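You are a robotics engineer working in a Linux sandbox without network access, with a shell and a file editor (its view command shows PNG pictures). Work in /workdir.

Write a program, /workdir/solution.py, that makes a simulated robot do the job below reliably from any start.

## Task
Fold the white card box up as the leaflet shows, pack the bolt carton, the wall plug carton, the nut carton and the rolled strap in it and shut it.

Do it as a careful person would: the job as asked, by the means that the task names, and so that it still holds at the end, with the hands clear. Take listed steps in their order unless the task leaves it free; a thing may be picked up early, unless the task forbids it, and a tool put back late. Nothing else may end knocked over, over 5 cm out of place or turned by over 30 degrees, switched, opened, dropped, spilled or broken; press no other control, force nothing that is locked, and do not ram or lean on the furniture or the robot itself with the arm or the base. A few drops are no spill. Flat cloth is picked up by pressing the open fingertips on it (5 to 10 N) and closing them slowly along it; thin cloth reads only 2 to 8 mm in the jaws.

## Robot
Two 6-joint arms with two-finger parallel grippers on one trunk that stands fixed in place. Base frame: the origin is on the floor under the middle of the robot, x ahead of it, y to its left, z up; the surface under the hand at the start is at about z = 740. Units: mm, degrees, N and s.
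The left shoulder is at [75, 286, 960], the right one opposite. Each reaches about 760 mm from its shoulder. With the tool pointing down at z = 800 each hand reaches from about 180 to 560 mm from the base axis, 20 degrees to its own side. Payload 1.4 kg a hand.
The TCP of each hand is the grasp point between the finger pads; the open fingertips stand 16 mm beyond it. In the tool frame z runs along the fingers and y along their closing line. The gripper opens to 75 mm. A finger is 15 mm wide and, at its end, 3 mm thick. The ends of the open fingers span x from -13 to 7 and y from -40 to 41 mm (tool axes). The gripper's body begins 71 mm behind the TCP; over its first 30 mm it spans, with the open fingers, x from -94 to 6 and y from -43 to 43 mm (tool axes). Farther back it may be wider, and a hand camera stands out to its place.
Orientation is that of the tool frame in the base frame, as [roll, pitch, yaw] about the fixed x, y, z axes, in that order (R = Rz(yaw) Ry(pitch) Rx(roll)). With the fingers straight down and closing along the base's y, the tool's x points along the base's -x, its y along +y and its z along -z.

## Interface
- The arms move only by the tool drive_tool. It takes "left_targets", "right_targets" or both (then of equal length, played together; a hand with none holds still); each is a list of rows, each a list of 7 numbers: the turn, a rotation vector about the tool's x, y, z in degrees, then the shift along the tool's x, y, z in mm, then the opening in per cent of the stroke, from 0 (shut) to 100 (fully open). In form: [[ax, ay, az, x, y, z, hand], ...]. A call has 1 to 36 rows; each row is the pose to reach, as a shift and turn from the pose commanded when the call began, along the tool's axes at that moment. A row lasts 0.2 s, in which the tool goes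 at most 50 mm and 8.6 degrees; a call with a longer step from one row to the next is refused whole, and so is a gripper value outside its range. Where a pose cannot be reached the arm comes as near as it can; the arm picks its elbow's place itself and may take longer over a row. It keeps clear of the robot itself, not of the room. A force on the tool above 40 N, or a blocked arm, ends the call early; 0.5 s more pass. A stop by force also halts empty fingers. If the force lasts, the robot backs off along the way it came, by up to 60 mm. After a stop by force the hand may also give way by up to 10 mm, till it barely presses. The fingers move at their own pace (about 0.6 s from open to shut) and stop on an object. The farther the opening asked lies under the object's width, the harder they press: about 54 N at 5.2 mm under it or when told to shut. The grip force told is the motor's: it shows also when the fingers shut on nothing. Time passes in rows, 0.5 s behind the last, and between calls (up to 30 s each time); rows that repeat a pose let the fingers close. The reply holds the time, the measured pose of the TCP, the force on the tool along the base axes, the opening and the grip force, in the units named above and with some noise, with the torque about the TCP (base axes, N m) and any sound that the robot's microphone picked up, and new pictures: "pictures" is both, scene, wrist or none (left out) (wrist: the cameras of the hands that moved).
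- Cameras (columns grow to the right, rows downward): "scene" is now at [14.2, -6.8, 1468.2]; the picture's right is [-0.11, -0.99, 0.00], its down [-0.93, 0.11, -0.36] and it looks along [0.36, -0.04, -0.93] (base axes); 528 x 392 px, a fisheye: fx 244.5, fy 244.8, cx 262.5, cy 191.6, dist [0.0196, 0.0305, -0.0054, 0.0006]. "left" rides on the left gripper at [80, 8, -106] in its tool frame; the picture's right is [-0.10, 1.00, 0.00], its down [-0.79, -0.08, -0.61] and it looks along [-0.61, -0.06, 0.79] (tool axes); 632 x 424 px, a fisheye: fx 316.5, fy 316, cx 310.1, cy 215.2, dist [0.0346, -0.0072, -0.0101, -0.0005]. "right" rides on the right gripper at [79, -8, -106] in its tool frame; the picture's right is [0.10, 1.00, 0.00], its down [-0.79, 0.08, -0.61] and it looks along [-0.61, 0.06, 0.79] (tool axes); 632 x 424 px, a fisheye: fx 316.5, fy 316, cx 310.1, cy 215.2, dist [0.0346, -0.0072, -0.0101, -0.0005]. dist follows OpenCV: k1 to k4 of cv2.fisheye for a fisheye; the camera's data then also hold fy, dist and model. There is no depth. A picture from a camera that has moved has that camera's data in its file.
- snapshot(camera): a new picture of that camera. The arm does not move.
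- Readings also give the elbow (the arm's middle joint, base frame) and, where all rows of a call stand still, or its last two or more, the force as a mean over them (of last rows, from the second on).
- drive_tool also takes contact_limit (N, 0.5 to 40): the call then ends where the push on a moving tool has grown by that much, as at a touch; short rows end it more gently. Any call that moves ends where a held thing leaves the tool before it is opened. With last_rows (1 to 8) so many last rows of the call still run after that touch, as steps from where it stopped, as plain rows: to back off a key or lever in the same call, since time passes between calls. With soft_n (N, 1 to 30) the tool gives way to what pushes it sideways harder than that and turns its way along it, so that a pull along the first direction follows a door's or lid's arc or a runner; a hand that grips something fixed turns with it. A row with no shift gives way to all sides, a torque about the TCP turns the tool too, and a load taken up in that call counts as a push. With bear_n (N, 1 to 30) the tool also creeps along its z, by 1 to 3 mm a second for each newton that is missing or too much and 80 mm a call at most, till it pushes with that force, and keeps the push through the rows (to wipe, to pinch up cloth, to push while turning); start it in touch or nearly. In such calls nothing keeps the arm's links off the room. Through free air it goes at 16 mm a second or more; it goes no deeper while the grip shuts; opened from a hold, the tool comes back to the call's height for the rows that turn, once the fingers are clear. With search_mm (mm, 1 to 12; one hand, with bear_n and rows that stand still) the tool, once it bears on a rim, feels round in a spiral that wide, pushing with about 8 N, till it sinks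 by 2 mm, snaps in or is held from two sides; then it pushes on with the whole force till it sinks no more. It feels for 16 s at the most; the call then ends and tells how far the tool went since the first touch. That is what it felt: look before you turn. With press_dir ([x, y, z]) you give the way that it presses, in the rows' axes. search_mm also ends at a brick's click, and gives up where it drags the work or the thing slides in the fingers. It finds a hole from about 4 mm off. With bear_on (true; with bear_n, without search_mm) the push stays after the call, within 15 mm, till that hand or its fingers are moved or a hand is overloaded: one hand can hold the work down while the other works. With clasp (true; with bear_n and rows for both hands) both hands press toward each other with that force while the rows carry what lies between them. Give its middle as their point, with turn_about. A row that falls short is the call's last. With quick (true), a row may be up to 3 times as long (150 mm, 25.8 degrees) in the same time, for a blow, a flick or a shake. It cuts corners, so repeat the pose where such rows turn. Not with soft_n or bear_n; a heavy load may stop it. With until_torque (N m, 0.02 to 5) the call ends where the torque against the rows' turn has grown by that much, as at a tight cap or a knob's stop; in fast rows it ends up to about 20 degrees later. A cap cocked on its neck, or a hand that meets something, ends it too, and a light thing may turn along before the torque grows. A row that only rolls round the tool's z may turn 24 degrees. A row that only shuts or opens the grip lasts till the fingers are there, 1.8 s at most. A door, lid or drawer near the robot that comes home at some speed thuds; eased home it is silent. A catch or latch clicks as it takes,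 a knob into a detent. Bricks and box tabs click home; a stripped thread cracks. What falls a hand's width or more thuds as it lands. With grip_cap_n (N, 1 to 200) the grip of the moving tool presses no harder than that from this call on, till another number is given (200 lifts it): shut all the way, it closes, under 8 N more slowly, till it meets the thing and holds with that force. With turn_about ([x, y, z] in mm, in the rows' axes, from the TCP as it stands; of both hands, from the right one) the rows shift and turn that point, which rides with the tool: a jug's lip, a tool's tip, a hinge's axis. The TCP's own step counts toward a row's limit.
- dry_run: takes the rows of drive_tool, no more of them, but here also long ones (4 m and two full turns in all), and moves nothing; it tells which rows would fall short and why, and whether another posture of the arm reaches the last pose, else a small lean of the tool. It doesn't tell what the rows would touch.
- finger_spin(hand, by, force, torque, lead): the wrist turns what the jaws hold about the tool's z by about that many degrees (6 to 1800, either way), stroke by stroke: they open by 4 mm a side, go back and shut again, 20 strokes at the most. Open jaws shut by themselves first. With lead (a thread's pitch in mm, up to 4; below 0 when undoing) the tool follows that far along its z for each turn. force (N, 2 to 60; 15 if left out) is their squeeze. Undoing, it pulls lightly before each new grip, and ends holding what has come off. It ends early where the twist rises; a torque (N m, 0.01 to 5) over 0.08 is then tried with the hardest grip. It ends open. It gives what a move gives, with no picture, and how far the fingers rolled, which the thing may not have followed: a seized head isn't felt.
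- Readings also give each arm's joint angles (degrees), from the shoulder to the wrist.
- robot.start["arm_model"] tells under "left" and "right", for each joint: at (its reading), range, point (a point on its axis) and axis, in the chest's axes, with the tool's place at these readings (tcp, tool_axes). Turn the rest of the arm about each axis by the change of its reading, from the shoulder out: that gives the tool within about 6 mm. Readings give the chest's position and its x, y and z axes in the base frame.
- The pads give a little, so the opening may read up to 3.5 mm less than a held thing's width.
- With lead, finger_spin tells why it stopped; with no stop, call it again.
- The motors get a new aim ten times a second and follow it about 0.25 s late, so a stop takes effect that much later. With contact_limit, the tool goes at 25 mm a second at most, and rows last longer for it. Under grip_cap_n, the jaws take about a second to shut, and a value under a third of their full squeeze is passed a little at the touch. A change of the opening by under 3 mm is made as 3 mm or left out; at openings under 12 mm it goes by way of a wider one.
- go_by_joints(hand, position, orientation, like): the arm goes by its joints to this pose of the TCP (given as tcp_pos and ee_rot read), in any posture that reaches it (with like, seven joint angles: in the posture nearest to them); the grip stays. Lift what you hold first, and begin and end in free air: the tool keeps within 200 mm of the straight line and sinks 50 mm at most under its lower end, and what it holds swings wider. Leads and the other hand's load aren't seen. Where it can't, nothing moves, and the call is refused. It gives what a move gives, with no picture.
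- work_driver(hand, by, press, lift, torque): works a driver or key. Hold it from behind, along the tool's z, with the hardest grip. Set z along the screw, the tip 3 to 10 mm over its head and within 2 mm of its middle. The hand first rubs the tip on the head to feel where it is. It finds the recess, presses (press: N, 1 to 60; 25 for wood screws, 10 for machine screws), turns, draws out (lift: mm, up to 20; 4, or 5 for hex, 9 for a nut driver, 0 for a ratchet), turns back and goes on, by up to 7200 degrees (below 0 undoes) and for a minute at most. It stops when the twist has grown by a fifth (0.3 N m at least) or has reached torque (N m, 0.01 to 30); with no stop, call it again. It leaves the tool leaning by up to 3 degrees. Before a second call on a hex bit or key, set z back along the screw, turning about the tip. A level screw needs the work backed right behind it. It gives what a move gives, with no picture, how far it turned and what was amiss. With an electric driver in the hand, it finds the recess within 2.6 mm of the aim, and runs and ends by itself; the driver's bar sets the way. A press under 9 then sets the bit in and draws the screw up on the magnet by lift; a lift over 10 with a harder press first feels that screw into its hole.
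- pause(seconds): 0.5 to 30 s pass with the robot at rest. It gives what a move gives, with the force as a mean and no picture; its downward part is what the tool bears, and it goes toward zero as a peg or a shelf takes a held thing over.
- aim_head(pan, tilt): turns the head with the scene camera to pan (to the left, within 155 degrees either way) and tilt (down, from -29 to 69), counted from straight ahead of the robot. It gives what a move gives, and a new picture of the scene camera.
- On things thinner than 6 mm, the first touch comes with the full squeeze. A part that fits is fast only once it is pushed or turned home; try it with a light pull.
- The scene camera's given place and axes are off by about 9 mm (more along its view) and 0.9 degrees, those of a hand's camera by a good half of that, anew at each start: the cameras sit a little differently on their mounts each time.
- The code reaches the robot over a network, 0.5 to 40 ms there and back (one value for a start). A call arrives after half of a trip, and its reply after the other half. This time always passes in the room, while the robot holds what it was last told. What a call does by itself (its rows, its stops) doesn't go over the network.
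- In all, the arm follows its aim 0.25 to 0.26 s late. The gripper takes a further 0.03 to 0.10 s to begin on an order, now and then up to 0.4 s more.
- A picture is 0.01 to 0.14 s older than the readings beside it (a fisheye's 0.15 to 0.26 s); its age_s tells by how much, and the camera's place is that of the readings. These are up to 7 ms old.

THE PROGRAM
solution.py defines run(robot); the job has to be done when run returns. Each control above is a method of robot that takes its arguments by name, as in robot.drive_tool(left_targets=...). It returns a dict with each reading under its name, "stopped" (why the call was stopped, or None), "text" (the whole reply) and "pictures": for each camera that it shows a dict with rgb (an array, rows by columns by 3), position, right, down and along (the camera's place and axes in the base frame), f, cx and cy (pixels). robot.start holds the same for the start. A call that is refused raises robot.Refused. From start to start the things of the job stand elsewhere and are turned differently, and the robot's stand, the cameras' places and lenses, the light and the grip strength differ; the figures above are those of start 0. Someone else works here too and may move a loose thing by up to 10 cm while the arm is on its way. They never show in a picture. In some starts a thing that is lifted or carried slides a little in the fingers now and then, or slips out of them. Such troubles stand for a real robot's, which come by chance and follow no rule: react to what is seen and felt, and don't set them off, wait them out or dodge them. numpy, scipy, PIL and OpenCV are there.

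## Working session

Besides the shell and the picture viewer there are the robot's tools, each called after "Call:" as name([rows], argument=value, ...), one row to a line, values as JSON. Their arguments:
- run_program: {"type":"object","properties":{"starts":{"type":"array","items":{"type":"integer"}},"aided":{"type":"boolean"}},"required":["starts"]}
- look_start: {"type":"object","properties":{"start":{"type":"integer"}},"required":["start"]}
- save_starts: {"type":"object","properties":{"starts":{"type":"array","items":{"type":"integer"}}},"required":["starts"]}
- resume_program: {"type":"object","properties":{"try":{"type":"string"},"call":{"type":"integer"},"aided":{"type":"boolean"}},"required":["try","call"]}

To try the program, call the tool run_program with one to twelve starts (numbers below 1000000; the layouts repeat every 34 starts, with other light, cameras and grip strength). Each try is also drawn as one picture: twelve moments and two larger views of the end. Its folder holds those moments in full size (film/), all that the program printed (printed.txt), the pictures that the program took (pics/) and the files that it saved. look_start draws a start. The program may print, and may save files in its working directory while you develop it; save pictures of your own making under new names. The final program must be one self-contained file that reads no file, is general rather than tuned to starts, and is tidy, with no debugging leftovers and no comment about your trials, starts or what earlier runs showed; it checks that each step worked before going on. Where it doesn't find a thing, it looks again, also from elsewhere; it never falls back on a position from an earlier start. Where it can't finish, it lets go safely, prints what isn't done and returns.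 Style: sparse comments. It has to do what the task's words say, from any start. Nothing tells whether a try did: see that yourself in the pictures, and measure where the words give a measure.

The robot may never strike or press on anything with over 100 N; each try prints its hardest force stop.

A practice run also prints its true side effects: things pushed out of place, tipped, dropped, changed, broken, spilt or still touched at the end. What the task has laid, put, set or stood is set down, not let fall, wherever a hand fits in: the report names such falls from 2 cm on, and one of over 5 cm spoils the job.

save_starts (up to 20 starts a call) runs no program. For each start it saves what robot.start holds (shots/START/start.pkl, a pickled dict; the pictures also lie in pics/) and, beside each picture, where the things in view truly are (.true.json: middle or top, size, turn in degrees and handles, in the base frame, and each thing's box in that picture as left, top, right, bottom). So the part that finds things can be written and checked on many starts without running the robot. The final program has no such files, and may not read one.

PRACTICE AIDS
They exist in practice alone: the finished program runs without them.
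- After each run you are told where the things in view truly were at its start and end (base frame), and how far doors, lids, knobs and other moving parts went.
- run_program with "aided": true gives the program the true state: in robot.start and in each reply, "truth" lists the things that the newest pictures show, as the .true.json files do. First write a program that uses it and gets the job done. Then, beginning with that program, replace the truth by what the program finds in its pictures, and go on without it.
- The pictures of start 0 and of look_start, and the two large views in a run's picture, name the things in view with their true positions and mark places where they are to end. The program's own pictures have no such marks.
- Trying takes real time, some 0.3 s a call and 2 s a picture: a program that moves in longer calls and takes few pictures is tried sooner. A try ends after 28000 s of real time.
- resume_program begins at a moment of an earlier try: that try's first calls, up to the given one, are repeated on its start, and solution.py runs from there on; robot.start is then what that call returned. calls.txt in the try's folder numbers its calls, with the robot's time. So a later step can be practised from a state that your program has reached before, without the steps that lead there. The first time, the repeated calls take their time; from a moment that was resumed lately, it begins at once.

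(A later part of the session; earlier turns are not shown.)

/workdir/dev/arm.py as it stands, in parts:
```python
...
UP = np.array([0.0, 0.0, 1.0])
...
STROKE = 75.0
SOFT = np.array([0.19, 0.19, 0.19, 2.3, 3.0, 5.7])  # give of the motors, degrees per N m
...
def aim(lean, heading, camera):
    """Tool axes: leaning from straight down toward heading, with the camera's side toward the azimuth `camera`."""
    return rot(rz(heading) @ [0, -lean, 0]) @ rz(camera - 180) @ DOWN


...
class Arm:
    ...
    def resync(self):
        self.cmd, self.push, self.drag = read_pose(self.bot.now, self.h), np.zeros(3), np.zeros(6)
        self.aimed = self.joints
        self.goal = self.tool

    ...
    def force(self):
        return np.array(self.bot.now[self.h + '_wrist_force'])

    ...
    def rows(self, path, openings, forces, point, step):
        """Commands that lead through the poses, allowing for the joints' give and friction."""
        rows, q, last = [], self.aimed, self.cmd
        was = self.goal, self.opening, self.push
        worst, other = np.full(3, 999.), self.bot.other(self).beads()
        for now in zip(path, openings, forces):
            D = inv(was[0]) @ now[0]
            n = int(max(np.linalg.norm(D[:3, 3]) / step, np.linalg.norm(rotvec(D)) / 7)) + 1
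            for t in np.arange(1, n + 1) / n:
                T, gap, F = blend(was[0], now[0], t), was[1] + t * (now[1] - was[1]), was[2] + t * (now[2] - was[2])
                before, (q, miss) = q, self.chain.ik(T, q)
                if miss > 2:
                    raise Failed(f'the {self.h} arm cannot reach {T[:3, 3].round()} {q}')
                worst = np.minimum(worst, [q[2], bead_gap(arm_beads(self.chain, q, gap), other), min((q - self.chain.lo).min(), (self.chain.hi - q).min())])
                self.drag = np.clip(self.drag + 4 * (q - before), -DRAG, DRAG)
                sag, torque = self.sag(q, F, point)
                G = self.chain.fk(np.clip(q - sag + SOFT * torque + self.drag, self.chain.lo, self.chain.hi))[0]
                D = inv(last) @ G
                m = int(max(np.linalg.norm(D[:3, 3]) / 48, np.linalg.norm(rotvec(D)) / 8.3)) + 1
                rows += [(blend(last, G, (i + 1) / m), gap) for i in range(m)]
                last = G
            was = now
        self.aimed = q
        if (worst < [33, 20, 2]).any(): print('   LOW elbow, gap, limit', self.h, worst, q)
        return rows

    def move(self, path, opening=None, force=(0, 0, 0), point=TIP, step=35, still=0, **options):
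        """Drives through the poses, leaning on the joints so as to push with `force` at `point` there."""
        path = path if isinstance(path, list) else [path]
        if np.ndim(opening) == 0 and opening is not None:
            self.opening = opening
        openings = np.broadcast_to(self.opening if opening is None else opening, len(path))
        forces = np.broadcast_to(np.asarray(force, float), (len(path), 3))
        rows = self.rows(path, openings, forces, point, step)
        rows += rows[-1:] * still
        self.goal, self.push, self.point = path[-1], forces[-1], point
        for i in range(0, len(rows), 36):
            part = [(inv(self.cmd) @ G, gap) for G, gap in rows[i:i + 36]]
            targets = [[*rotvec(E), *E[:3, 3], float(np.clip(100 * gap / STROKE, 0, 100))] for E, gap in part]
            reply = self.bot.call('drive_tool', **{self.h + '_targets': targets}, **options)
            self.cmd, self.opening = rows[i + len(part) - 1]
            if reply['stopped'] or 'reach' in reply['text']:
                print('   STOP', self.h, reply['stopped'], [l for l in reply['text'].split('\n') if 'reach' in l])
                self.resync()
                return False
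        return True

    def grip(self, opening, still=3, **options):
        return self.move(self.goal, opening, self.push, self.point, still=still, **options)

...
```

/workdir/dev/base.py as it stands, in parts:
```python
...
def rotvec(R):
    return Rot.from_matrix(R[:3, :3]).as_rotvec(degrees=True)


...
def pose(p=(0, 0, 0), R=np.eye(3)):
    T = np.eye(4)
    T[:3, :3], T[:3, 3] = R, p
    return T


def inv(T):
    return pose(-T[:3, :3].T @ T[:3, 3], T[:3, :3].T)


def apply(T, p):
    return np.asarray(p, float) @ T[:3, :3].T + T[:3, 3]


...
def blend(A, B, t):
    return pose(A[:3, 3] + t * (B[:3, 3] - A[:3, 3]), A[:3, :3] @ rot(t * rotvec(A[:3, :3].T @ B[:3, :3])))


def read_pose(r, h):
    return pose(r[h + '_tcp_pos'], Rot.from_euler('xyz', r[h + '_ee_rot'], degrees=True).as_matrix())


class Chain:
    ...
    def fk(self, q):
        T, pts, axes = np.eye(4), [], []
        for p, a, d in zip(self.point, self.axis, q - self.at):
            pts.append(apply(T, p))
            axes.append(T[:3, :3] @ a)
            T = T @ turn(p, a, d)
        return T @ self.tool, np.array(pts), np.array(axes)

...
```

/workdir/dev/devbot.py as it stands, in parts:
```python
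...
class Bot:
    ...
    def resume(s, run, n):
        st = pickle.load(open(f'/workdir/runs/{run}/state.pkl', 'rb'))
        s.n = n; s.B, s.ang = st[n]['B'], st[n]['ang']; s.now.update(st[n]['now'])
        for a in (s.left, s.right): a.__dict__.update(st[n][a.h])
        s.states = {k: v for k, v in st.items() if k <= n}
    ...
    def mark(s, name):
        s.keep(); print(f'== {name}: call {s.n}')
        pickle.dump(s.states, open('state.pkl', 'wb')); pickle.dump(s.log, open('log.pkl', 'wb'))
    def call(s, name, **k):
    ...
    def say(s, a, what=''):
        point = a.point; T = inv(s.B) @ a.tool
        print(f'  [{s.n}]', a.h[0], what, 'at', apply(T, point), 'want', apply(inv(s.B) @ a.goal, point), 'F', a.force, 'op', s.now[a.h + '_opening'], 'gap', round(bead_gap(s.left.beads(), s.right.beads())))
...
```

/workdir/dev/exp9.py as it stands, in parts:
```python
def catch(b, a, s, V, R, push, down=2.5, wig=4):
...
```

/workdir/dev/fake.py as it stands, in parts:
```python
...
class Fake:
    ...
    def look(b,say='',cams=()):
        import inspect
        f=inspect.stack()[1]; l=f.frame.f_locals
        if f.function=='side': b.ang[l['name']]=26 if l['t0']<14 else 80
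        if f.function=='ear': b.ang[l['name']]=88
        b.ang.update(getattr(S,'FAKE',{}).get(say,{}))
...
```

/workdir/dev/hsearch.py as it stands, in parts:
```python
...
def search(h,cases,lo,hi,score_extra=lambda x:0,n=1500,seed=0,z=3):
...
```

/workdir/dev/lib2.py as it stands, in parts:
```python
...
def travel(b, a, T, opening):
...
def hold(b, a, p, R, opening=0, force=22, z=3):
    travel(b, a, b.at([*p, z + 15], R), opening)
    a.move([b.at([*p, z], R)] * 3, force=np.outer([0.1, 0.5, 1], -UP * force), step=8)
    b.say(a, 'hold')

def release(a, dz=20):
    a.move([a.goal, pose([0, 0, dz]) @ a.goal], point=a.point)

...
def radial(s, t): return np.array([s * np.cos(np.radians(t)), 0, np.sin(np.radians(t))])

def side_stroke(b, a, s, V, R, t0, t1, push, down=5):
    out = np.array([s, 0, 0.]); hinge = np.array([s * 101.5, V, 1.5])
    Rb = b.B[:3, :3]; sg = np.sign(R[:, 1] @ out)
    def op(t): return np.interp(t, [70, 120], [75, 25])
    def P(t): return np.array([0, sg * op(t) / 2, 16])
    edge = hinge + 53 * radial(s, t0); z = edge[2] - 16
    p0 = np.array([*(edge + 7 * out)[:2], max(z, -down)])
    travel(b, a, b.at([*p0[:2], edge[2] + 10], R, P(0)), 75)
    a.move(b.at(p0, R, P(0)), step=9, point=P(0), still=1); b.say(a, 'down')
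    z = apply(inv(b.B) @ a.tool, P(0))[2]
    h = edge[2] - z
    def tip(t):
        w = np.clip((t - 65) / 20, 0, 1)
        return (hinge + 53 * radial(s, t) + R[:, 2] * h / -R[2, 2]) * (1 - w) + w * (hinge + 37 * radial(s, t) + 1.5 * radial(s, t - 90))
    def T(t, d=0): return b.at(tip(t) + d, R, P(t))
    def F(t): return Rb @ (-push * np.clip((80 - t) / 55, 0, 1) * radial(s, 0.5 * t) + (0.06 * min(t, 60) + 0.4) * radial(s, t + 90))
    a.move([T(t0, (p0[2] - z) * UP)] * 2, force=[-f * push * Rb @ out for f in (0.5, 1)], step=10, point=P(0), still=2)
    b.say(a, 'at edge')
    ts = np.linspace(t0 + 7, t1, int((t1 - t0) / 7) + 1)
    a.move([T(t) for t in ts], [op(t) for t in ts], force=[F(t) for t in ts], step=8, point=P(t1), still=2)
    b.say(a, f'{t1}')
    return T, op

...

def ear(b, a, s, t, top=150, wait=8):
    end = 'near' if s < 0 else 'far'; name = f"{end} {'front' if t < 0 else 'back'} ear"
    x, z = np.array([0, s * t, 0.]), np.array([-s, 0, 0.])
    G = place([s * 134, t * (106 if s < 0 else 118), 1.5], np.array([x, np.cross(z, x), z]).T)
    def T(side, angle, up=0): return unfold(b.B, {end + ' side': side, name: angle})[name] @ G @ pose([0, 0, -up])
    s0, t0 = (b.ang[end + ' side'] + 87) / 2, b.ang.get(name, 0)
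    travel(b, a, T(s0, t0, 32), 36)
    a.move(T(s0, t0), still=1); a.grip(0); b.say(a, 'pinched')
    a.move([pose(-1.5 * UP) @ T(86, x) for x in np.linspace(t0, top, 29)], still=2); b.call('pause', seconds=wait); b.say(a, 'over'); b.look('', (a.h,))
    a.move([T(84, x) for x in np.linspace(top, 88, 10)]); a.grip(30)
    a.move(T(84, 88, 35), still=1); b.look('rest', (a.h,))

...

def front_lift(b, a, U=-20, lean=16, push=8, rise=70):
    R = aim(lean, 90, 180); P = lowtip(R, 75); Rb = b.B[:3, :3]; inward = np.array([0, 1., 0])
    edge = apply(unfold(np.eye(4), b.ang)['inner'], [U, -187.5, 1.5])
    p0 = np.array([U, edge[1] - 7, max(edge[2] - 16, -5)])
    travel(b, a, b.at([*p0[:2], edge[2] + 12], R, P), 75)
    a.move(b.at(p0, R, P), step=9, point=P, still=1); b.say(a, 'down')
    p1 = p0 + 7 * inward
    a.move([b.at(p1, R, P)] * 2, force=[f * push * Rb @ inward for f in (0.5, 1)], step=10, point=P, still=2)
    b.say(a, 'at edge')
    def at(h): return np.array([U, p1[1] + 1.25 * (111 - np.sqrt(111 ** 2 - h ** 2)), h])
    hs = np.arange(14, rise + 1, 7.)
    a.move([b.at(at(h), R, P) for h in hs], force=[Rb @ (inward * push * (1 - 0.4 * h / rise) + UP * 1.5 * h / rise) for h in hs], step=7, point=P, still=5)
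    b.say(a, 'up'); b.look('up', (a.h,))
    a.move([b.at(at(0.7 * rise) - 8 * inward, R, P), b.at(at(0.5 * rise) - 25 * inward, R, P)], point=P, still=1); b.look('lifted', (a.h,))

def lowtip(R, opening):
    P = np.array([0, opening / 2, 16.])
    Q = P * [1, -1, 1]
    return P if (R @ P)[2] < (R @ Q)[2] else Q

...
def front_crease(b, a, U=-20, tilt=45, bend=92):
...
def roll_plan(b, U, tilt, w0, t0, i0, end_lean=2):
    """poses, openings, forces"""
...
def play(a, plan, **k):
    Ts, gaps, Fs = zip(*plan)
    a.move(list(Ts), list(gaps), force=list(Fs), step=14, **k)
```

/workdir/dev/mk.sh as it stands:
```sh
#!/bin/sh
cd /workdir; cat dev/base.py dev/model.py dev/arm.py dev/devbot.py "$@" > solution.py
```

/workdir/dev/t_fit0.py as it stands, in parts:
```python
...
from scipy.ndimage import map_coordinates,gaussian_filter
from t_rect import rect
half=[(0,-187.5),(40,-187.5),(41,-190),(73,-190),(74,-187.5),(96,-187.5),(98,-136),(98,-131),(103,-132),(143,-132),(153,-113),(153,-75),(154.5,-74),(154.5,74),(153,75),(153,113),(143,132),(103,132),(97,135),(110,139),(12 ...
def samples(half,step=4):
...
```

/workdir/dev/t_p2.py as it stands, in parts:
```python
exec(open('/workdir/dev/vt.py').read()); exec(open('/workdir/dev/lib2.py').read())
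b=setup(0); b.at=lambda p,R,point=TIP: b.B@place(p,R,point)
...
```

Call:
resume_program(try="034_start0", call=36, aided=true)

```text
start 0: the program ran to its end; ended at 190 s after 112 calls; force stops 0; side effects: fittings box is still touched; picture: runs/035_start0/film.png
truly, at the start (base frame, mm): white card box middle [452.0, 74.0, 741.0], turned -4.0 degrees; bolt carton middle [624.0, -226.0, 763.0], turned -79.0 degrees; white card box inside top [453.0, 76.0, 743.0], turned -4.0 degrees; wall plug carton middle [557.0, -260.0, 763.0], turned -79.0 degrees; nut carton middle [476.0, -225.0, 763.0], turned -79.0 degrees; rolled strap middle [431.0, -311.0, 763.0], turned -79.0 degrees; white card box left side middle [325.0, 84.0, 741.0], turned to 0.0 degrees (shut 90.0, open 0.0); white card box left front ear middle [318.0, -19.0, 741.0], turned to -0.0 degrees (shut 90.0, open 0.0); white card box left back ear middle [332.0, 186.0, 741.0], turned to 0.0 degrees (shut 90.0, open 0.0); wax tin middle [420.0, -415.0, 761.0], turned -90.0 degrees; white card box inner wall middle [441.0, -88.0, 741.0], turned to -0.0 degrees (shut 90.0, open 0.0); fittings board middle [522.0, -247.0, 746.0], turned -79.0 degrees; white card box wall top middle [443.0, -58.0, 741.0], turned to -0.0 degrees (shut 90.0, open 0.0); white card box front wall middle [445.0, -29.0, 741.0], turned to -0.0 degrees (shut 90.0, open 0.0); wax pad middle [380.0, -488.0, 750.0], turned -90.0 degrees; white card box back wall middle [460.0, 178.0, 741.0], turned to -0.0 degrees (shut 90.0, open 0.0)
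truly, at the end (base frame, mm): white card box middle [398.0, 247.0, 741.0], turned -1.0 degrees; bolt carton middle [624.0, -226.0, 763.0], turned -79.0 degrees; white card box inside top [398.0, 249.0, 743.0], turned -1.0 degrees; wall plug carton middle [557.0, -260.0, 763.0], turned -79.0 degrees; rolled strap middle [431.0, -311.0, 763.0], turned -79.0 degrees; white card box right side middle [526.0, 246.0, 741.0], turned to 0.0 degrees (shut 90.0, open 0.0); white card box front wall middle [397.0, 144.0, 742.0], turned to 0.1 degrees (shut 90.0, open 0.0); white card box wall top middle [396.0, 114.0, 742.0], turned to -0.1 degrees (shut 90.0, open 0.0); white card box inner wall middle [396.0, 85.0, 742.0], turned to -0.1 degrees (shut 90.0, open 0.0); white card box right back ear middle [527.0, 348.0, 742.0], turned to 0.3 degrees (shut 90.0, open 0.0); white card box left front ear middle [280.0, 150.0, 768.0], turned to -30.2 degrees (shut 90.0, open 0.0); white card box right front ear middle [525.0, 143.0, 742.0], turned to 0.2 degrees (shut 90.0, open 0.0); white card box left side middle [296.0, 248.0, 768.0], turned to 89.5 degrees (shut 90.0, open 0.0); white card box back wall middle [399.0, 351.0, 741.0], turned to 0.0 degrees (shut 90.0, open 0.0); white card box left back ear middle [283.0, 347.0, 768.0], turned to -30.1 degrees (shut 90.0, open 0.0); white card box right lid wing middle [517.0, 451.0, 742.0], turned to 0.1 degrees (shut 90.0, open 0.0)
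truly, parts that move: white card box left side turns from 90 (shut) to 0 (open) degrees: 0 at the start, 0 to 155 on the way, 89.5 at the end; white card box left front ear turns from 90 (shut) to 0 (open) degrees: -0 at the start, -59.2 to 0.1 on the way, -30.2 at the end; white card box left back ear turns from 90 (shut) to 0 (open) degrees: 0 at the start, -59.1 to 0.3 on the way, -30.1 at the end; white card box inner wall turns from 90 (shut) to 0 (open) degrees: -0 at the start, -0.1 to -0 on the way, -0.1 at the end; white card box wall top turns from 90 (shut) to 0 (open) degrees: -0 at the start, -0.1 to -0 on the way, -0.1 at the end; white card box front wall turns from 90 (shut) to 0 (open) degrees: -0 at the start, -0 to 0.1 on the way, 0.1 at the end; white card box back wall turns from 90 (shut) to 0 (open) degrees: -0 at the start, -0 to 0.1 on the way, 0 at the end; white card box right front ear turns from 90 (shut) to 0 (open) degrees: 0.3 at the start, 0.2 to 0.3 on the way, 0.2 at the end
42 lean 1 push 6 down 4 slow 0.6: [157.8  -2.3] [154.1   0.9] [ 1.7 -0.5] up [137.4   5. ] 1.0
48 lean 1 push 9 down 4 slow 0.6: [157.7  -2.1] [155.3   2. ] [ 2.  -0.6] up [155.5   5.9] 5.6
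54 lean 1 push 12 down 4 slow 0.6: [157.6  -2.6] [156.9   0.5] [5.7 1.1] up [156.9   5.1] 3.9
60 lean 1 push 9 down 4 slow 1.3: [157.7  -2.2] [154.7   2.5] [ 2.3 -0.6] up [127.1   3.3] 0.2
66 lean 1 push 9 down 3 slow 0.6: [157.8  -1.7] [154.8   0.1] [ 2.4 -1.6] up [154.7   5.9] 6.1
72 lean 1 push 12 down 5 slow 1.2: [157.8  -2.3] [156.3   1.4] [3.7 0.1] up [156.3   5.2] 4.0
  [74] look  400 246 741 -1 0 
79 lean 5 push 6 down 4 slow 0.6: [158.2  -3. ] [153.5   0.9] [-0.1 -1.3] up [153.6   5.9] 7.0
85 lean 5 push 9 down 4 slow 0.6: [158.5  -2.8] [155.5   1.1] [0.9 0.1] up [155.6   4.6] 5.5
91 lean 5 push 12 down 4 slow 0.6: [158.5  -3.4] [157.1  -0.2] [ 3.1 -0.3] up [157.2   4.8] 5.5
97 lean 5 push 9 down 4 slow 1.3: [156.  -3.] [154.6   1.4] [1.9 0.5] up [155.1   5. ] 5.8
103 lean 5 push 9 down 3 slow 0.6: [157.5  -2.7] [154.7   0.3] [ 2.  -0.2] up [155.1   5. ] 6.2
109 lean 5 push 12 down 5 slow 1.2: [158.2  -3.2] [156.7  -0.7] [ 5.1 -0.2] up [157.1   3.9] 3.8
  [111] look  399 247 741 -1 0 
116 lean 10 push 6 down 4 slow 0.6: [158.8  -2.6] [153.2   2.1] [-0.6 -2.2] up [137.5   7.1] 0.6
122 lean 10 push 9 down 4 slow 0.6: [158.5  -2.9] [155.3   1.1] [ 0.9 -1.2] up [155.1   5.1] 6.6
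128 lean 10 push 12 down 4 slow 0.6: [157.2  -2.7] [157.1  -1. ] [10.9  1.8] up [157.    4.4] 5.2
134 lean 10 push 9 down 4 slow 1.3: [157.4  -2.7] [154.6   1.8] [0.9 0.1] up [154.    7.4] 9.5
140 lean 10 push 9 down 3 slow 0.6: [156.7  -2.6] [154.9   0.3] [ 1.3 -0.5] up [154.4   6.6] 8.3
146 lean 10 push 12 down 5 slow 1.2: [157.4  -3. ] [156.6  -0.1] [ 2.6 -1. ] up [156.4   6.3] 7.8
  [148] look  398 247 741 -1 0 
== end: call 148
```

```bash
cd /workdir; python3 - <<'E'
s=open('dev/lib2.py').read()
a=s.index('def side_stroke'); b=s.index('def ear(')
new='''def catch(b, a, edge, inward, R, P, push=12):
    """poses and forces that set the pad against a flat panel's edge and begin to lift it"""
    p0 = np.array([*(edge - 6 * inward)[:2], -4])
    travel(b, a, b.at([*p0[:2], 14], R, P), 75)
    a.move(b.at(p0, R, P), step=9, point=P, still=1)
    zs = [-4, -4, -4, -3.2, -2.4, -1.6, -0.8, 0, 2, 4, 6]
    return [b.at([*edge[:2], z], R, P) for z in zs], [min(1, 0.5 + 0.5 * i) * push * b.B[:3, :3] @ inward for i in range(len(zs))]

def side_lift(b, a, s, V, R, push=12):
    out = np.array([s, 0, 0.]); hinge = np.array([s * 101.5, V, 1.5]); P = lowtip(R, 75); Rb = b.B[:3, :3]
    Ts, Fs = catch(b, a, hinge + 53 * out, -out, R, P, push)
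    ts = np.arange(14, 51, 6.)
    def T(t, d=0): return b.at(hinge + 53 * radial(s, t) - 4 * UP + d, R, P)
    def F(t): return Rb @ (-push * np.clip((85 - t) / 75, 0, 1) * radial(s, 0.5 * t) + 2 * radial(s, t + 90))
    a.move(Ts + [T(t) for t in ts], force=Fs + [F(t) for t in ts], step=8, point=P, still=2); b.look('', (a.h,))
    a.move([T(t, out * (50 - t) / 3) for t in (40, 28)], point=P, still=1); b.look('rest', (a.h,))

def side_over(b, a, s, V, R, t0, t1=150):
    out = np.array([s, 0, 0.]); hinge = np.array([s * 101.5, V, 1.5])
    Rb = b.B[:3, :3]; sg = np.sign(R[:, 1] @ out)
    def op(t): return np.interp(t, [70, 120], [75, 25])
    def P(t): return np.array([0, sg * op(t) / 2, 16])
    edge = hinge + 53 * radial(s, t0); h = min(16, edge[2] - 1)
    def tip(t):
        w = np.clip((t - 65) / 20, 0, 1)
        return (hinge + 53 * radial(s, t) + R[:, 2] * h / -R[2, 2]) * (1 - w) + w * (hinge + 37 * radial(s, t) + 1.5 * radial(s, t - 90))
    def T(t, d=0): return b.at(tip(t) + d, R, P(t))
    def F(t): return Rb @ (-3 * np.clip((80 - t) / 55, 0, 1) * radial(s, 0.5 * t) + np.interp(t, [t0, 50, 135, 150], [0, 3, 3, 6]) * radial(s, t + 90))
    travel(b, a, T(t0, 9 * out + (h + 8) * UP), 75)
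    ts = np.r_[np.linspace(t0, 136, int((136 - t0) / 7) + 2), np.linspace(138, t1, 7)]
    a.move([T(t0, 9 * out)] + [T(t) for t in ts], [75] + [op(t) for t in ts], force=[F(t0) * 0] + [F(t) for t in ts], step=9, point=P(t1), still=2)
    b.say(a, f'{t1}'); b.call('pause', seconds=5); b.look('', (a.h,))
    ts = (120, 100, 80, 74)
    a.move([T(t) for t in ts], [op(t) for t in ts], still=1); b.look('rest', (a.h,))
    a.move(pose(45 * UP) @ a.goal)

def side(b, a, s):
    name = 'near side' if s < 0 else 'far side'; R = aim(8, 0 if s < 0 else 180, 90)
    for attempt in range(4):
        t0 = b.ang.get(name, 0)
        if t0 > 70: return
        if t0 < 14: side_lift(b, a, s, 5 + 5 * s, R)
        else: side_over(b, a, s, 5 + 5 * s, R, t0)

'''
s=s[:a]+new+s[b:]
a=s.index('def front_lift'); b=s.index('def lowtip')
new='''def front_lift(b, a, U=-20, lean=16, push=10, rise=77):
    R = aim(lean, 90, 180); P = lowtip(R, 75); Rb = b.B[:3, :3]; inward = np.array([0, 1., 0])
    Ts, Fs = catch(b, a, np.array([U, -187.5, 0]), inward, R, P, push)
    def at(h): return np.array([U, -187.5 + 1.25 * (111 - np.sqrt(111 ** 2 - h ** 2)), h])
    hs = np.arange(14, rise + 1, 7.)
    a.move(Ts + [b.at(at(h), R, P) for h in hs], force=Fs + [Rb @ (inward * push * (1 - 0.6 * h / rise) + UP * 1.5 * h / rise) for h in hs], step=9, point=P, still=5)
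    b.look('up', (a.h,))
    a.move([b.at(at(0.7 * rise) - 8 * inward, R, P), b.at(at(0.5 * rise) - 25 * inward, R, P)], point=P, still=1); b.look('lifted', (a.h,))

'''
s=s[:a]+new+s[b:]
s=s.replace("a.move(T(s0, t0), still=1); a.grip(0); b.say(a, 'pinched')","a.move(T(s0, t0), still=1); a.grip(0)").replace("b.call('pause', seconds=wait); b.say(a, 'over'); b.look('', (a.h,))","b.call('pause', seconds=wait)").replace("T(84, x) for x","T(s0, x) for x").replace("a.move(T(84, 88, 35), still=1)","a.move(T(s0, 88, 35), still=1)")
s+='''
def roll(b, Rt, talk=True):
    plan = roll_plan(b, -15, 42, b.ang['wall'], b.ang['top'], b.ang['inner'])
    T0 = plan[0][0]
    travel(b, Rt, pose(b.B[:3, :3] @ [0, -40, 12]) @ T0, 0); Rt.move(pose(b.B[:3, :3] @ [0, -12, 0]) @ T0)
    cuts = [0, 11, 17] + list(range(21, len(plan), 4)) + [len(plan)] if talk else [0, len(plan)]
    for i, j in zip(cuts, cuts[1:]):
        play(Rt, plan[i:j], still=1)
        T = inv(b.B) @ Rt.tool; g = b.now['right_opening']; G = inv(b.B) @ Rt.goal
        print(j, 'tip', apply(T, [0, g / 2, 16])[1:], apply(G, [0, Rt.opening / 2, 16])[1:], 'F', Rt.force[1:], 'op', g, round(Rt.opening), b.now['right_grasp_force'])
        b.look('', ('right',))
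'''
open('dev/lib2.py','w').write(s)
E
cat > dev/exp16.py <<'E'
FAKE = {'lifted': {'wall': 14, 'top': 0, 'inner': 0}, 'up': {'wall': 35, 'top': 12, 'inner': 12}, 'creased': dict(wall=17, top=0, inner=53), 'under': dict(wall=42, top=5, inner=5)}
def run(robot):
    b = Bot(robot); L, Rt = b.left, b.right
    b.resume('025_start0', 18)
    side(b, L, -1)
    travel(b, L, b.at([130, 40, 110], aim(0, 0, 90)), 75)
    b.mark('near')
    side(b, L, 1)
    travel(b, L, b.at([100, 90, 110], aim(0, 0, 120)), 36); b.mark('sides')
    release(Rt); hold(b, Rt, [10, -174], aim(48, 75, 165)); b.look('held', ('left',))
    for s, t in ((1, 1), (1, -1), (-1, 1), (-1, -1)):
        ear(b, L, s, t, 152, 4)
    b.mark('ears')
    release(Rt); travel(b, Rt, b.at([-20, -200, 60], aim(16, 90, 180)), 75)
    hold(b, L, [-15, 22], aim(22, -90, 180), 0, 20); b.look('held', ('right',)); b.mark('held')
    front_lift(b, Rt); b.mark('lifted')
    front_crease(b, Rt); b.mark('creased')
    roll(b, Rt); b.mark('curled')
    Rt.grip(4); print(b.now['right_opening']); b.look('', ('right', 'left'))
    Rt.grip(30); Rt.move(Rt.goal @ pose([0, 0, -70]), still=1); b.look('', ('right', 'left'))
    b.mark('rolled')
E
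sed -i "s/if f.function=='side': b.ang\[l\['name'\]\]=26 if l\['t0'\]<14 else 80/if f.function in ('side_lift','side_over'): b.ang['near side' if l['s']<0 else 'far side']=24 if f.function=='side_lift' else 86/" dev/fake.py
dev/mk.sh dev/lib2.py dev/exp16.py; python3 dev/fake.py | grep -v tip
```

```text
== near: call 28
== sides: call 38
== ears: call 73
== held: call 77
== lifted: call 81
== creased: call 89
== curled: call 99
0.0
== rolled: call 102
```

Call:
resume_program(try="025_start0", call=18, aided=true)

```text
start 0: the program ran to its end; ended at 271 s after 124 calls; force stops 0; side effects: fittings box is still touched; fittings box inner is still touched; fittings box right back ear is still touched; picture: runs/036_start0/film.png
truly, at the start (base frame, mm): white card box middle [452.0, 74.0, 741.0], turned -4.0 degrees; bolt carton middle [624.0, -226.0, 763.0], turned -79.0 degrees; white card box inside top [453.0, 76.0, 743.0], turned -4.0 degrees; wall plug carton middle [557.0, -260.0, 763.0], turned -79.0 degrees; nut carton middle [476.0, -225.0, 763.0], turned -79.0 degrees; rolled strap middle [431.0, -311.0, 763.0], turned -79.0 degrees; white card box left side middle [325.0, 84.0, 741.0], turned to 0.0 degrees (shut 90.0, open 0.0); white card box left front ear middle [318.0, -19.0, 741.0], turned to -0.0 degrees (shut 90.0, open 0.0); white card box left back ear middle [332.0, 186.0, 741.0], turned to 0.0 degrees (shut 90.0, open 0.0); wax tin middle [420.0, -415.0, 761.0], turned -90.0 degrees; white card box inner wall middle [441.0, -88.0, 741.0], turned to -0.0 degrees (shut 90.0, open 0.0); fittings board middle [522.0, -247.0, 746.0], turned -79.0 degrees; white card box wall top middle [443.0, -58.0,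 741.0], turned to -0.0 degrees (shut 90.0, open 0.0); white card box front wall middle [445.0, -29.0, 741.0], turned to -0.0 degrees (shut 90.0, open 0.0); wax pad middle [380.0, -488.0, 750.0], turned -90.0 degrees; white card box back wall middle [460.0, 178.0, 741.0], turned to -0.0 degrees (shut 90.0, open 0.0)
truly, at the end (base frame, mm): white card box middle [385.0, 249.0, 741.0], turned -9.0 degrees; bolt carton middle [624.0, -226.0, 763.0], turned -79.0 degrees; white card box inside top [385.0, 251.0, 743.0], turned -9.0 degrees; wall plug carton middle [557.0, -260.0, 763.0], turned -79.0 degrees; nut carton middle [476.0, -225.0, 763.0], turned -79.0 degrees; rolled strap middle [431.0, -311.0, 763.0], turned -79.0 degrees; white card box inner wall middle [373.0, 170.0, 800.0], turned to 78.4 degrees (shut 90.0, open 0.0); white card box wall top middle [369.0, 146.0, 790.0], turned to 27.9 degrees (shut 90.0, open 0.0); white card box left front ear middle [300.0, 187.0, 771.0], turned to 87.7 degrees (shut 90.0, open 0.0); white card box front wall middle [371.0, 160.0, 764.0], turned to 58.6 degrees (shut 90.0, open 0.0); white card box back wall middle [400.0, 351.0, 741.0], turned to 0.0 degrees (shut 90.0, open 0.0); white card box left back ear middle [322.0, 334.0, 771.0], turned to 87.7 degrees (shut 90.0, open 0.0); white card box right back ear middle [471.0, 315.0, 771.0], turned to 79.3 degrees (shut 90.0, open 0.0); white card box left side middle [282.0, 265.0, 768.0], turned to 84.8 degrees (shut 90.0, open 0.0); white card box right side middle [488.0, 233.0, 768.0], turned to 83.4 degrees (shut 90.0, open 0.0); white card box right front ear middle [448.0, 164.0, 771.0], turned to 87.5 degrees (shut 90.0, open 0.0)
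truly, parts that move: white card box left side turns from 90 (shut) to 0 (open) degrees: 0 at the start, 0 to 144.1 on the way, 84.8 at the end; white card box left front ear turns from 90 (shut) to 0 (open) degrees: -0 at the start, -21.8 to 150.9 on the way, 87.7 at the end; white card box left back ear turns from 90 (shut) to 0 (open) degrees: 0 at the start, -21.8 to 151.7 on the way, 87.7 at the end; white card box inner wall turns from 90 (shut) to 0 (open) degrees: -0 at the start, -0.1 to 123.2 on the way, 78.4 at the end; white card box wall top turns from 90 (shut) to 0 (open) degrees: -0 at the start, -0.3 to 56.4 on the way, 27.9 at the end; white card box front wall turns from 90 (shut) to 0 (open) degrees: -0 at the start, -2.8 to 90.8 on the way, 58.6 at the end; white card box back wall turns from 90 (shut) to 0 (open) degrees: -0 at the start, -1.1 to 0.5 on the way, 0 at the end; white card box right front ear turns from 90 (shut) to 0 (open) degrees: 0.3 at the start, -10.1 to 151.6 on the way, 87.5 at the end
5.2 gap 40
  [48] look  399 247 741 0 0 fs=140 fbe=-10 ffe=-10
  [50] look rest 399 247 741 0 0 fs=82 fbe=-0 ffe=-0
== sides: call 52
  [55] r hold at [   9.4 -169.2    8.1] want [  10. -174.    3.] F [-2.3 -8.1 26.4] op 0.0 gap 243
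  [56] look held 399 247 742 0 0 
  [65] look rest 399 247 742 0 0 fbe=88
  [74] look rest 400 248 742 0 0 ffe=88
  [83] look rest 400 248 742 -1 0 nbe=88
  [92] look rest 401 248 742 -1 0 nfe=88
== ears: call 92
  [96] l hold at [-20.6  20.5   2.3] want [-15.  22.   3.] F [ 3.4  4.  24.6] op 0.0 gap 179
  [97] look held 400 248 741 -1 0 
== held: call 97
  [101] look up 400 248 741 -1 0 inner=10 top=11 wall=40
  [103] look lifted 400 248 741 -1 0 inner=0 top=0 wall=15
== lifted: call 103
  [106] look under 400 248 741 -1 0 inner=5 top=6 wall=40
  [107] r pinched at [ -20.8 -145.    63.3] want [ -20. -141.   68.] F [-1.3 -1.8  1.3] op 2.0 gap 164
  [108] look  400 248 741 -1 0 inner=8 top=8 wall=37
  [110] r bent at [ -20.2 -129.4   40.9] want [ -20.  -129.8   38.8] F [-1.3 -3.1  3.6] op 2.0 gap 76
  [111] look bent 400 248 741 -1 0 inner=83 top=13 wall=5
  [115] look creased 400 248 741 -1 0 inner=46 top=3 wall=14
== creased: call 115
11 tip [-83.8  42.1] [-83.   42.8] F [-5.8  0.4] op 0.0 0 41.2
  [119] look  400 248 741 -1 0 wall=85
17 tip [-67.6  73.9] [-68.4  73. ] F [-4.3  1.1] op 33.6 33 0.1
  [121] look  400 248 741 -1 0 inner=49
21 tip [-48.2  76.6] [-49.8  76.8] F [0.1 0.5] op 48.2 48 0.1
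  [123] look  400 248 741 -1 0 top=6 inner=60 wall=88 nfe=89
25 tip [-41.7  61.5] [-45.5  62.7] F [-2.8  4.5] op 42.4 43 0.1
  [125] look  400 248 741 -1 0 top=12 inner=82 wall=91 nfe=95 ffe=93
29 tip [-41.2  48.6] [-44.8  47.3] F [-2.7  6.6] op 38.2 38 2.7
  [127] look  400 248 741 -1 0 inner=105
   STOP right stopped in row 5 (right hand): the held thing left the tool; the commanded pose is now the measured one []
33 tip [-48.3  39.2] [-49.6  39.2] F [2.9 4.3] op 32.0 29 0.8
  [129] look  400 248 741 -1 0 inner=117 top=15 nfe=90 ffe=90 fs=84
37 tip [-60.5  35. ] [-58.2  24.2] F [-3.2 18.7] op 20.0 19 12.5
  [131] look  400 248 741 -1 0 top=27 inner=123 ns=86 fs=86
41 tip [-68.6  32.2] [-66.3  19.7] F [-4.8 16.3] op 11.8 11 15.5
  [133] look  400 248 741 -1 0 top=46
42 tip [-70.6  30.8] [-68.5  18.8] F [-7.2 14.3] op 9.6 8 14.1
  [135] look  400 248 741 -1 0 top=53
== curled: call 135
8.2
  [138] look  400 248 741 -1 0 top=56 fs=88
  [142] look  385 249 741 -9 0 inner=78 top=28 nfe=88 wall=59 fbe=79 fs=83 ffe=88
== rolled: call 142
```

```bash
cd /workdir; cat > dev/exp18.py <<'E'
def run(robot):
    b = Bot(robot); L, Rt = b.left, b.right
    b.resume('036_start0', 135)
    T = Rt.tool; Rt.goal = T.copy()
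    for g, f in ((8, 14), (8, 22), (5, 22), (5, 30)):
        Rt.move([T] * 2, g, force=-UP * f, still=4); b.say(Rt, f"{b.now['right_grasp_force']}"); b.look('', ('right',))
    Rt.move([T] * 2, 8, force=-UP * 6, still=4); b.say(Rt, f"{b.now['right_grasp_force']}"); b.look('', ('right',))
    b.mark('A')
    release(L); R = aim(25, -90, 135)
    travel(b, L, b.at([58, -72, 75], R), 0)
    for f in (5, 15, 25, 32):
        L.move([b.at([58, -72, 58], R)] * 2, force=-UP * f, step=8, still=3); b.say(L); b.look('', ('right',))
    b.mark('E')
    release(L); b.look('', ('right',))
    Rt.grip(16); b.look('', ('right', 'left'))
    b.mark('end')
E
dev/mk.sh dev/lib2.py dev/exp18.py; python3 dev/fake.py 1
```

```text
  [136] r 14.1 at [-26.3 -87.2  11. ] want [-10.8 -75.4  30.7] F [-8.5 -7.2 14.3] op 9.6 gap 58
  [137] r 14.1 at [-36.7 -95.6  -3.1] want [-10.8 -75.4  30.7] F [-8.5 -7.2 14.3] op 9.6 gap 50
  [138] r 14.1 at [-36.7 -95.6  -3.1] want [-10.8 -75.4  30.7] F [-8.5 -7.2 14.3] op 9.6 gap 50
  [139] r 14.1 at [ -47.9 -105.   -16.7] want [-10.8 -75.4  30.7] F [-8.5 -7.2 14.3] op 9.6 gap 45
  [140] r 14.1 at [-16.8 -79.9  25.3] want [-10.8 -75.4  30.7] F [-8.5 -7.2 14.3] op 9.6 gap 62
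== A: call 140
   TIGHT left -0.9273146083262134 45 [11.1 30.  10. ]
  [143] l  at [ 56.  -71.   50.2] want [ 58. -72.  58.] F [1.9 2.1 6.6] op 0.0 gap 33
  [144] l  at [ 54.1 -65.2  42. ] want [ 58. -72.  58.] F [1.9 2.1 6.6] op 0.0 gap 32
  [145] l  at [ 51.8 -59.   33.9] want [ 58. -72.  58.] F [1.9 2.1 6.6] op 0.0 gap 30
  [146] l  at [ 50.  -54.4  28.2] want [ 58. -72.  58.] F [1.9 2.1 6.6] op 0.0 gap 30
== E: call 146
== end: call 148
```

Call:
resume_program(try="036_start0", call=135, aided=true)

```text
start 0: the program ran to its end; ended at 290 s after 25 calls; force stops 0; side effects: fittings box front is still touched; fittings box inner is still touched; picture: runs/037_start0/film.png
truly, at the start (base frame, mm): white card box middle [452.0, 74.0, 741.0], turned -4.0 degrees; bolt carton middle [624.0, -226.0, 763.0], turned -79.0 degrees; white card box inside top [453.0, 76.0, 743.0], turned -4.0 degrees; wall plug carton middle [557.0, -260.0, 763.0], turned -79.0 degrees; nut carton middle [476.0, -225.0, 763.0], turned -79.0 degrees; rolled strap middle [431.0, -311.0, 763.0], turned -79.0 degrees; white card box left side middle [325.0, 84.0, 741.0], turned to 0.0 degrees (shut 90.0, open 0.0); white card box left front ear middle [318.0, -19.0, 741.0], turned to -0.0 degrees (shut 90.0, open 0.0); white card box left back ear middle [332.0, 186.0, 741.0], turned to 0.0 degrees (shut 90.0, open 0.0); wax tin middle [420.0, -415.0, 761.0], turned -90.0 degrees; white card box inner wall middle [441.0, -88.0, 741.0], turned to -0.0 degrees (shut 90.0, open 0.0); fittings board middle [522.0, -247.0, 746.0], turned -79.0 degrees; white card box wall top middle [443.0, -58.0, 741.0], turned to -0.0 degrees (shut 90.0, open 0.0);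 white card box front wall middle [445.0, -29.0, 741.0], turned to -0.0 degrees (shut 90.0, open 0.0); wax pad middle [380.0, -488.0, 750.0], turned -90.0 degrees; white card box back wall middle [460.0, 178.0, 741.0], turned to -0.0 degrees (shut 90.0, open 0.0)
truly, at the end (base frame, mm): white card box middle [394.0, 239.0, 741.0], turned 0.0 degrees; bolt carton middle [624.0, -226.0, 763.0], turned -79.0 degrees; white card box inside top [394.0, 241.0, 743.0], turned 0.0 degrees; wall plug carton middle [557.0, -260.0, 763.0], turned -79.0 degrees; nut carton middle [476.0, -225.0, 763.0], turned -79.0 degrees; rolled strap middle [431.0, -311.0, 763.0], turned -79.0 degrees; white card box inner wall middle [394.0, 171.0, 773.0], turned to 119.7 degrees (shut 90.0, open 0.0); white card box front wall middle [394.0, 162.0, 768.0], turned to 90.3 degrees (shut 90.0, open 0.0); white card box wall top middle [394.0, 165.0, 797.0], turned to 52.3 degrees (shut 90.0, open 0.0); white card box left front ear middle [320.0, 166.0, 769.0], turned to 89.8 degrees (shut 90.0, open 0.0); white card box left side middle [291.0, 239.0, 768.0], turned to 87.6 degrees (shut 90.0, open 0.0); white card box right side middle [497.0, 238.0, 768.0], turned to 87.6 degrees (shut 90.0, open 0.0); white card box left back ear middle [321.0, 314.0, 769.0], turned to 87.7 degrees (shut 90.0, open 0.0); white card box right back ear middle [468.0, 313.0, 769.0], turned to 87.8 degrees (shut 90.0, open 0.0); white card box back wall middle [395.0, 342.0, 741.0], turned to 0.0 degrees (shut 90.0, open 0.0); fittings box leaflet middle [728.0, 136.0, 883.0], turned -92.0 degrees
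truly, parts that move: white card box left side turns from 90 (shut) to 0 (open) degrees: 0 at the start, 0 to 144.1 on the way, 87.6 at the end; white card box left front ear turns from 90 (shut) to 0 (open) degrees: -0 at the start, -21.8 to 150.9 on the way, 89.8 at the end; white card box left back ear turns from 90 (shut) to 0 (open) degrees: 0 at the start, -21.8 to 151.7 on the way, 87.7 at the end; white card box inner wall turns from 90 (shut) to 0 (open) degrees: -0 at the start, -0.1 to 123.2 on the way, 119.7 at the end; white card box wall top turns from 90 (shut) to 0 (open) degrees: -0 at the start, -0.3 to 60.3 on the way, 52.3 at the end; white card box front wall turns from 90 (shut) to 0 (open) degrees: -0 at the start, -2.8 to 90.8 on the way, 90.3 at the end; white card box back wall turns from 90 (shut) to 0 (open) degrees: -0 at the start, -1.1 to 0.7 on the way, 0 at the end; white card box right front ear turns from 90 (shut) to 0 (open) degrees: 0.3 at the start, -10.1 to 151.6 on the way, 89.8 at the end
  [136] r 11.0 at [ -7.8 -73.2  34.2] want [-10.8 -75.4  30.7] F [-0.2 -0.1 15.5] op 9.0 gap 61
  [137] look  400 248 741 -1 0 top=58
  [138] r 10.6 at [ -8.  -72.6  24.5] want [-10.8 -75.4  30.7] F [ 1.2  1.7 13.8] op 9.0 gap 57
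  [139] look  400 247 741 -1 0 inner=120 top=60
  [140] r 31.9 at [ -8.1 -71.8  24.4] want [-10.8 -74.4  30.7] F [ 0.6  3.4 16.3] op 8.4 gap 57
  [141] look  400 247 741 -1 0 
  [142] r 32.1 at [ -7.5 -72.4  24.2] want [-10.8 -74.4  30.7] F [ 0.7  2.6 25.8] op 8.4 gap 58
  [143] look  400 247 741 -1 0 
  [144] r 54.6 at [-11.6 -76.4  23.5] want [-10.8 -74.4  30.7] F [-1.  -1.2 -0.1] op 8.2 gap 57
  [145] look  397 244 743 0 1 
== A: call 145
   TIGHT left -1.3713066077031755 45 [11.5 26.  10. ]
  [148] l  at [ 54.9 -77.3  74.7] want [ 58. -72.  58.] F [-2.4 -0.3  0.7] op 0.0 gap 32
  [149] look  396 243 743 0 1 
  [150] l  at [ 55.8 -73.2  71.2] want [ 58. -72.  58.] F [ 1.3 -0.3  0.2] op 0.0 gap 33
  [151] look  396 243 744 0 1 
  [152] l  at [ 52.1 -69.6  63.9] want [ 58. -72.  58.] F [-1.3 -0.4  2.4] op 0.0 gap 29
  [153] look  396 244 744 0 1 
  [154] l  at [ 51.5 -71.7  64.1] want [ 58. -72.  58.] F [ 2.1 -0.6 10.9] op 0.0 gap 29
  [155] look  396 244 743 0 1 
== E: call 155
  [157] look  396 244 744 0 1 
  [160] look  394 239 741 0 0 top=52
== end: call 160
```

```bash
cd /workdir; python3 - <<'E'
import pickle,numpy as np
L=pickle.load(open('runs/036_start0/log.pkl','rb'))
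for l in L:
    if 124<=l['n']<=132 and l['name']=='drive_tool': print(l['n'],l['now']['left_wrist_force'],l['now']['left_tcp_pos'],l['now']['stopped'])
print([l for l in L if l['n']==128][0]['now']['text'][:900])
E
```

```text
124 [0.8, 2.9, 25.4] [385.2, 274.4, 754.2] None
126 [1.5, 3.9, 26.4] [385.2, 274.4, 754.2] None
128 [0.8, 3.2, 7.4] [386.5, 273.6, 756.9] stopped in row 5 (right hand): the held thing left the tool; the commanded pose is now the measured one
130 [0.9, 2.6, 6.1] [386.6, 273.6, 757.0] None
132 [1.0, 2.2, 6.9] [386.6, 273.6, 757.0] None
clock: 260.4
left_tcp_pos: [386.5, 273.6, 756.9]
left_ee_rot: [-156.0, 0.0, 179.6]
left_wrist_force: [0.8, 3.2, 7.4]
left_wrist_torque: [0.01, -0.05, -0.02]
left_opening: 0.0
left_grasp_force: 38.6
left_joint angles: [-6.3, 41.5, 0.0, 106.2, 35.2, 66.2, -7.3]
left_elbow: [253.9, 321.0, 1157.8]
right_tcp_pos: [377.2, 184.4, 792.1]
right_ee_rot: [176.0, 42.4, 174.9]
right_wrist_force: [0.3, 2.9, 4.3]
right_wrist_torque: [0.07, -0.01, 0.01]
right_opening: 32.0
right_grasp_force: 0.8
right_joint angles: [63.7, 65.7, 0.0, 50.9, 40.7, 127.0, 59.6]
right_elbow: [175.0, -66.4, 1068.9]
right joints allow a turn about the tool's z of: [50.0, -50.0]
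chest position: [-0.0, -0.0, 959.9]
chest axes: [[1.0, 0.0, 0.0002], [0.0, 1.0, 0.0], [-0.0002, 0.0, 1.0]]
head pan, tilt: [-6.5, 68.8]
stopped in row 5 (right hand): the held thing left the tool; the commanded pose is now the measured one
```

```bash
cd /workdir; python3 - <<'E'
s=open('dev/arm.py').read()
a=s.index("                G = self.chain.fk(np.clip"); b=s.index("            was = now")
s=s[:a]+"                rows.append((self.chain.fk(np.clip(q - sag + SOFT * torque + self.drag, self.chain.lo, self.chain.hi))[0], gap))\n"+s[b:]
s=s.replace("rows, q, last = [], self.aimed, self.cmd","rows, q = [], self.aimed")
a=s.index("        for i in range(0, len(rows), 36):"); b=s.index("    def grip(")
s=s[:a]+'''        return self.send(rows, **options)

    def send(self, rows, carrying=False, **options):
        """Plays commanded poses. A stop lets both arms go slack, so the other one is set to work again."""
        while rows:
            part, last = [], self.cmd
            for G, gap in rows:
                D = inv(last) @ G
                n = int(max(np.linalg.norm(D[:3, 3]) / 48, np.linalg.norm(rotvec(D)) / 8.3)) + 1
                part += [(blend(last, G, (i + 1) / n), gap) for i in range(n)]
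                last = G
            part, rows = part[:36], part[36:]
            targets = [[*rotvec(E), *E[:3, 3], float(np.clip(100 * gap / STROKE, 0, 100))]
                       for G, gap in part for E in [inv(self.cmd) @ G]]
            reply = self.bot.call('drive_tool', **{self.h + '_targets': targets}, **options)
            self.cmd, self.opening = part[-1]
            if reply['stopped']:
                print('   STOP', self.h, reply['stopped'][:70])
                other = self.bot.other(self)
                held = other.cmd
                self.cmd, other.cmd = read_pose(reply, self.h), read_pose(reply, other.h)
                if other.push.any():
                    other.send([(held, other.opening)] * 2)
                row = re.search(r'row (\\d+)', reply['stopped'])
                if carrying or 'held thing' not in reply['stopped'] or not row:
                    self.resync()
                    return False
                rows = part[int(row[1]) - 1:] + rows
        return True

'''+s[b:]
open('dev/arm.py','w').write(s)
s=open('dev/base.py').read()
if 'import re' not in s: open('dev/base.py','w').write('import re\n'+s)
E
cat > dev/exp18.py <<'E'
def run(robot):
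    b = Bot(robot); L, Rt = b.left, b.right
    b.resume('036_start0', 135); L.resync()
    T = Rt.tool; Rt.goal = T.copy()
    release(L); R = aim(25, -90, 135)
    travel(b, L, b.at([58, -72, 80], R), 0)
    for f in (5, 15, 25, 32):
        L.move([b.at([58, -72, 58], R)] * 2, force=-UP * f, step=8, still=3); b.say(L); b.look('', ('right',))
    b.mark('E')
    Rt.move(Rt.goal, 13, still=3); b.say(L); b.look('', ('right', ))
    release(L); b.look('', ('right',))
    Rt.grip(20); b.look('', ('right', 'left'))
    b.mark('end')
E
dev/mk.sh dev/lib2.py dev/exp18.py; python3 dev/fake.py
```

```text
   TIGHT left -3.066060773034991 290 [12. 30. 10.]
   LOW elbow, gap, limit left [16.2 26.9  0. ] [ 10.1  41.   82.9  51.8  65.3 -34.9]
== E: call 142
== end: call 145
```

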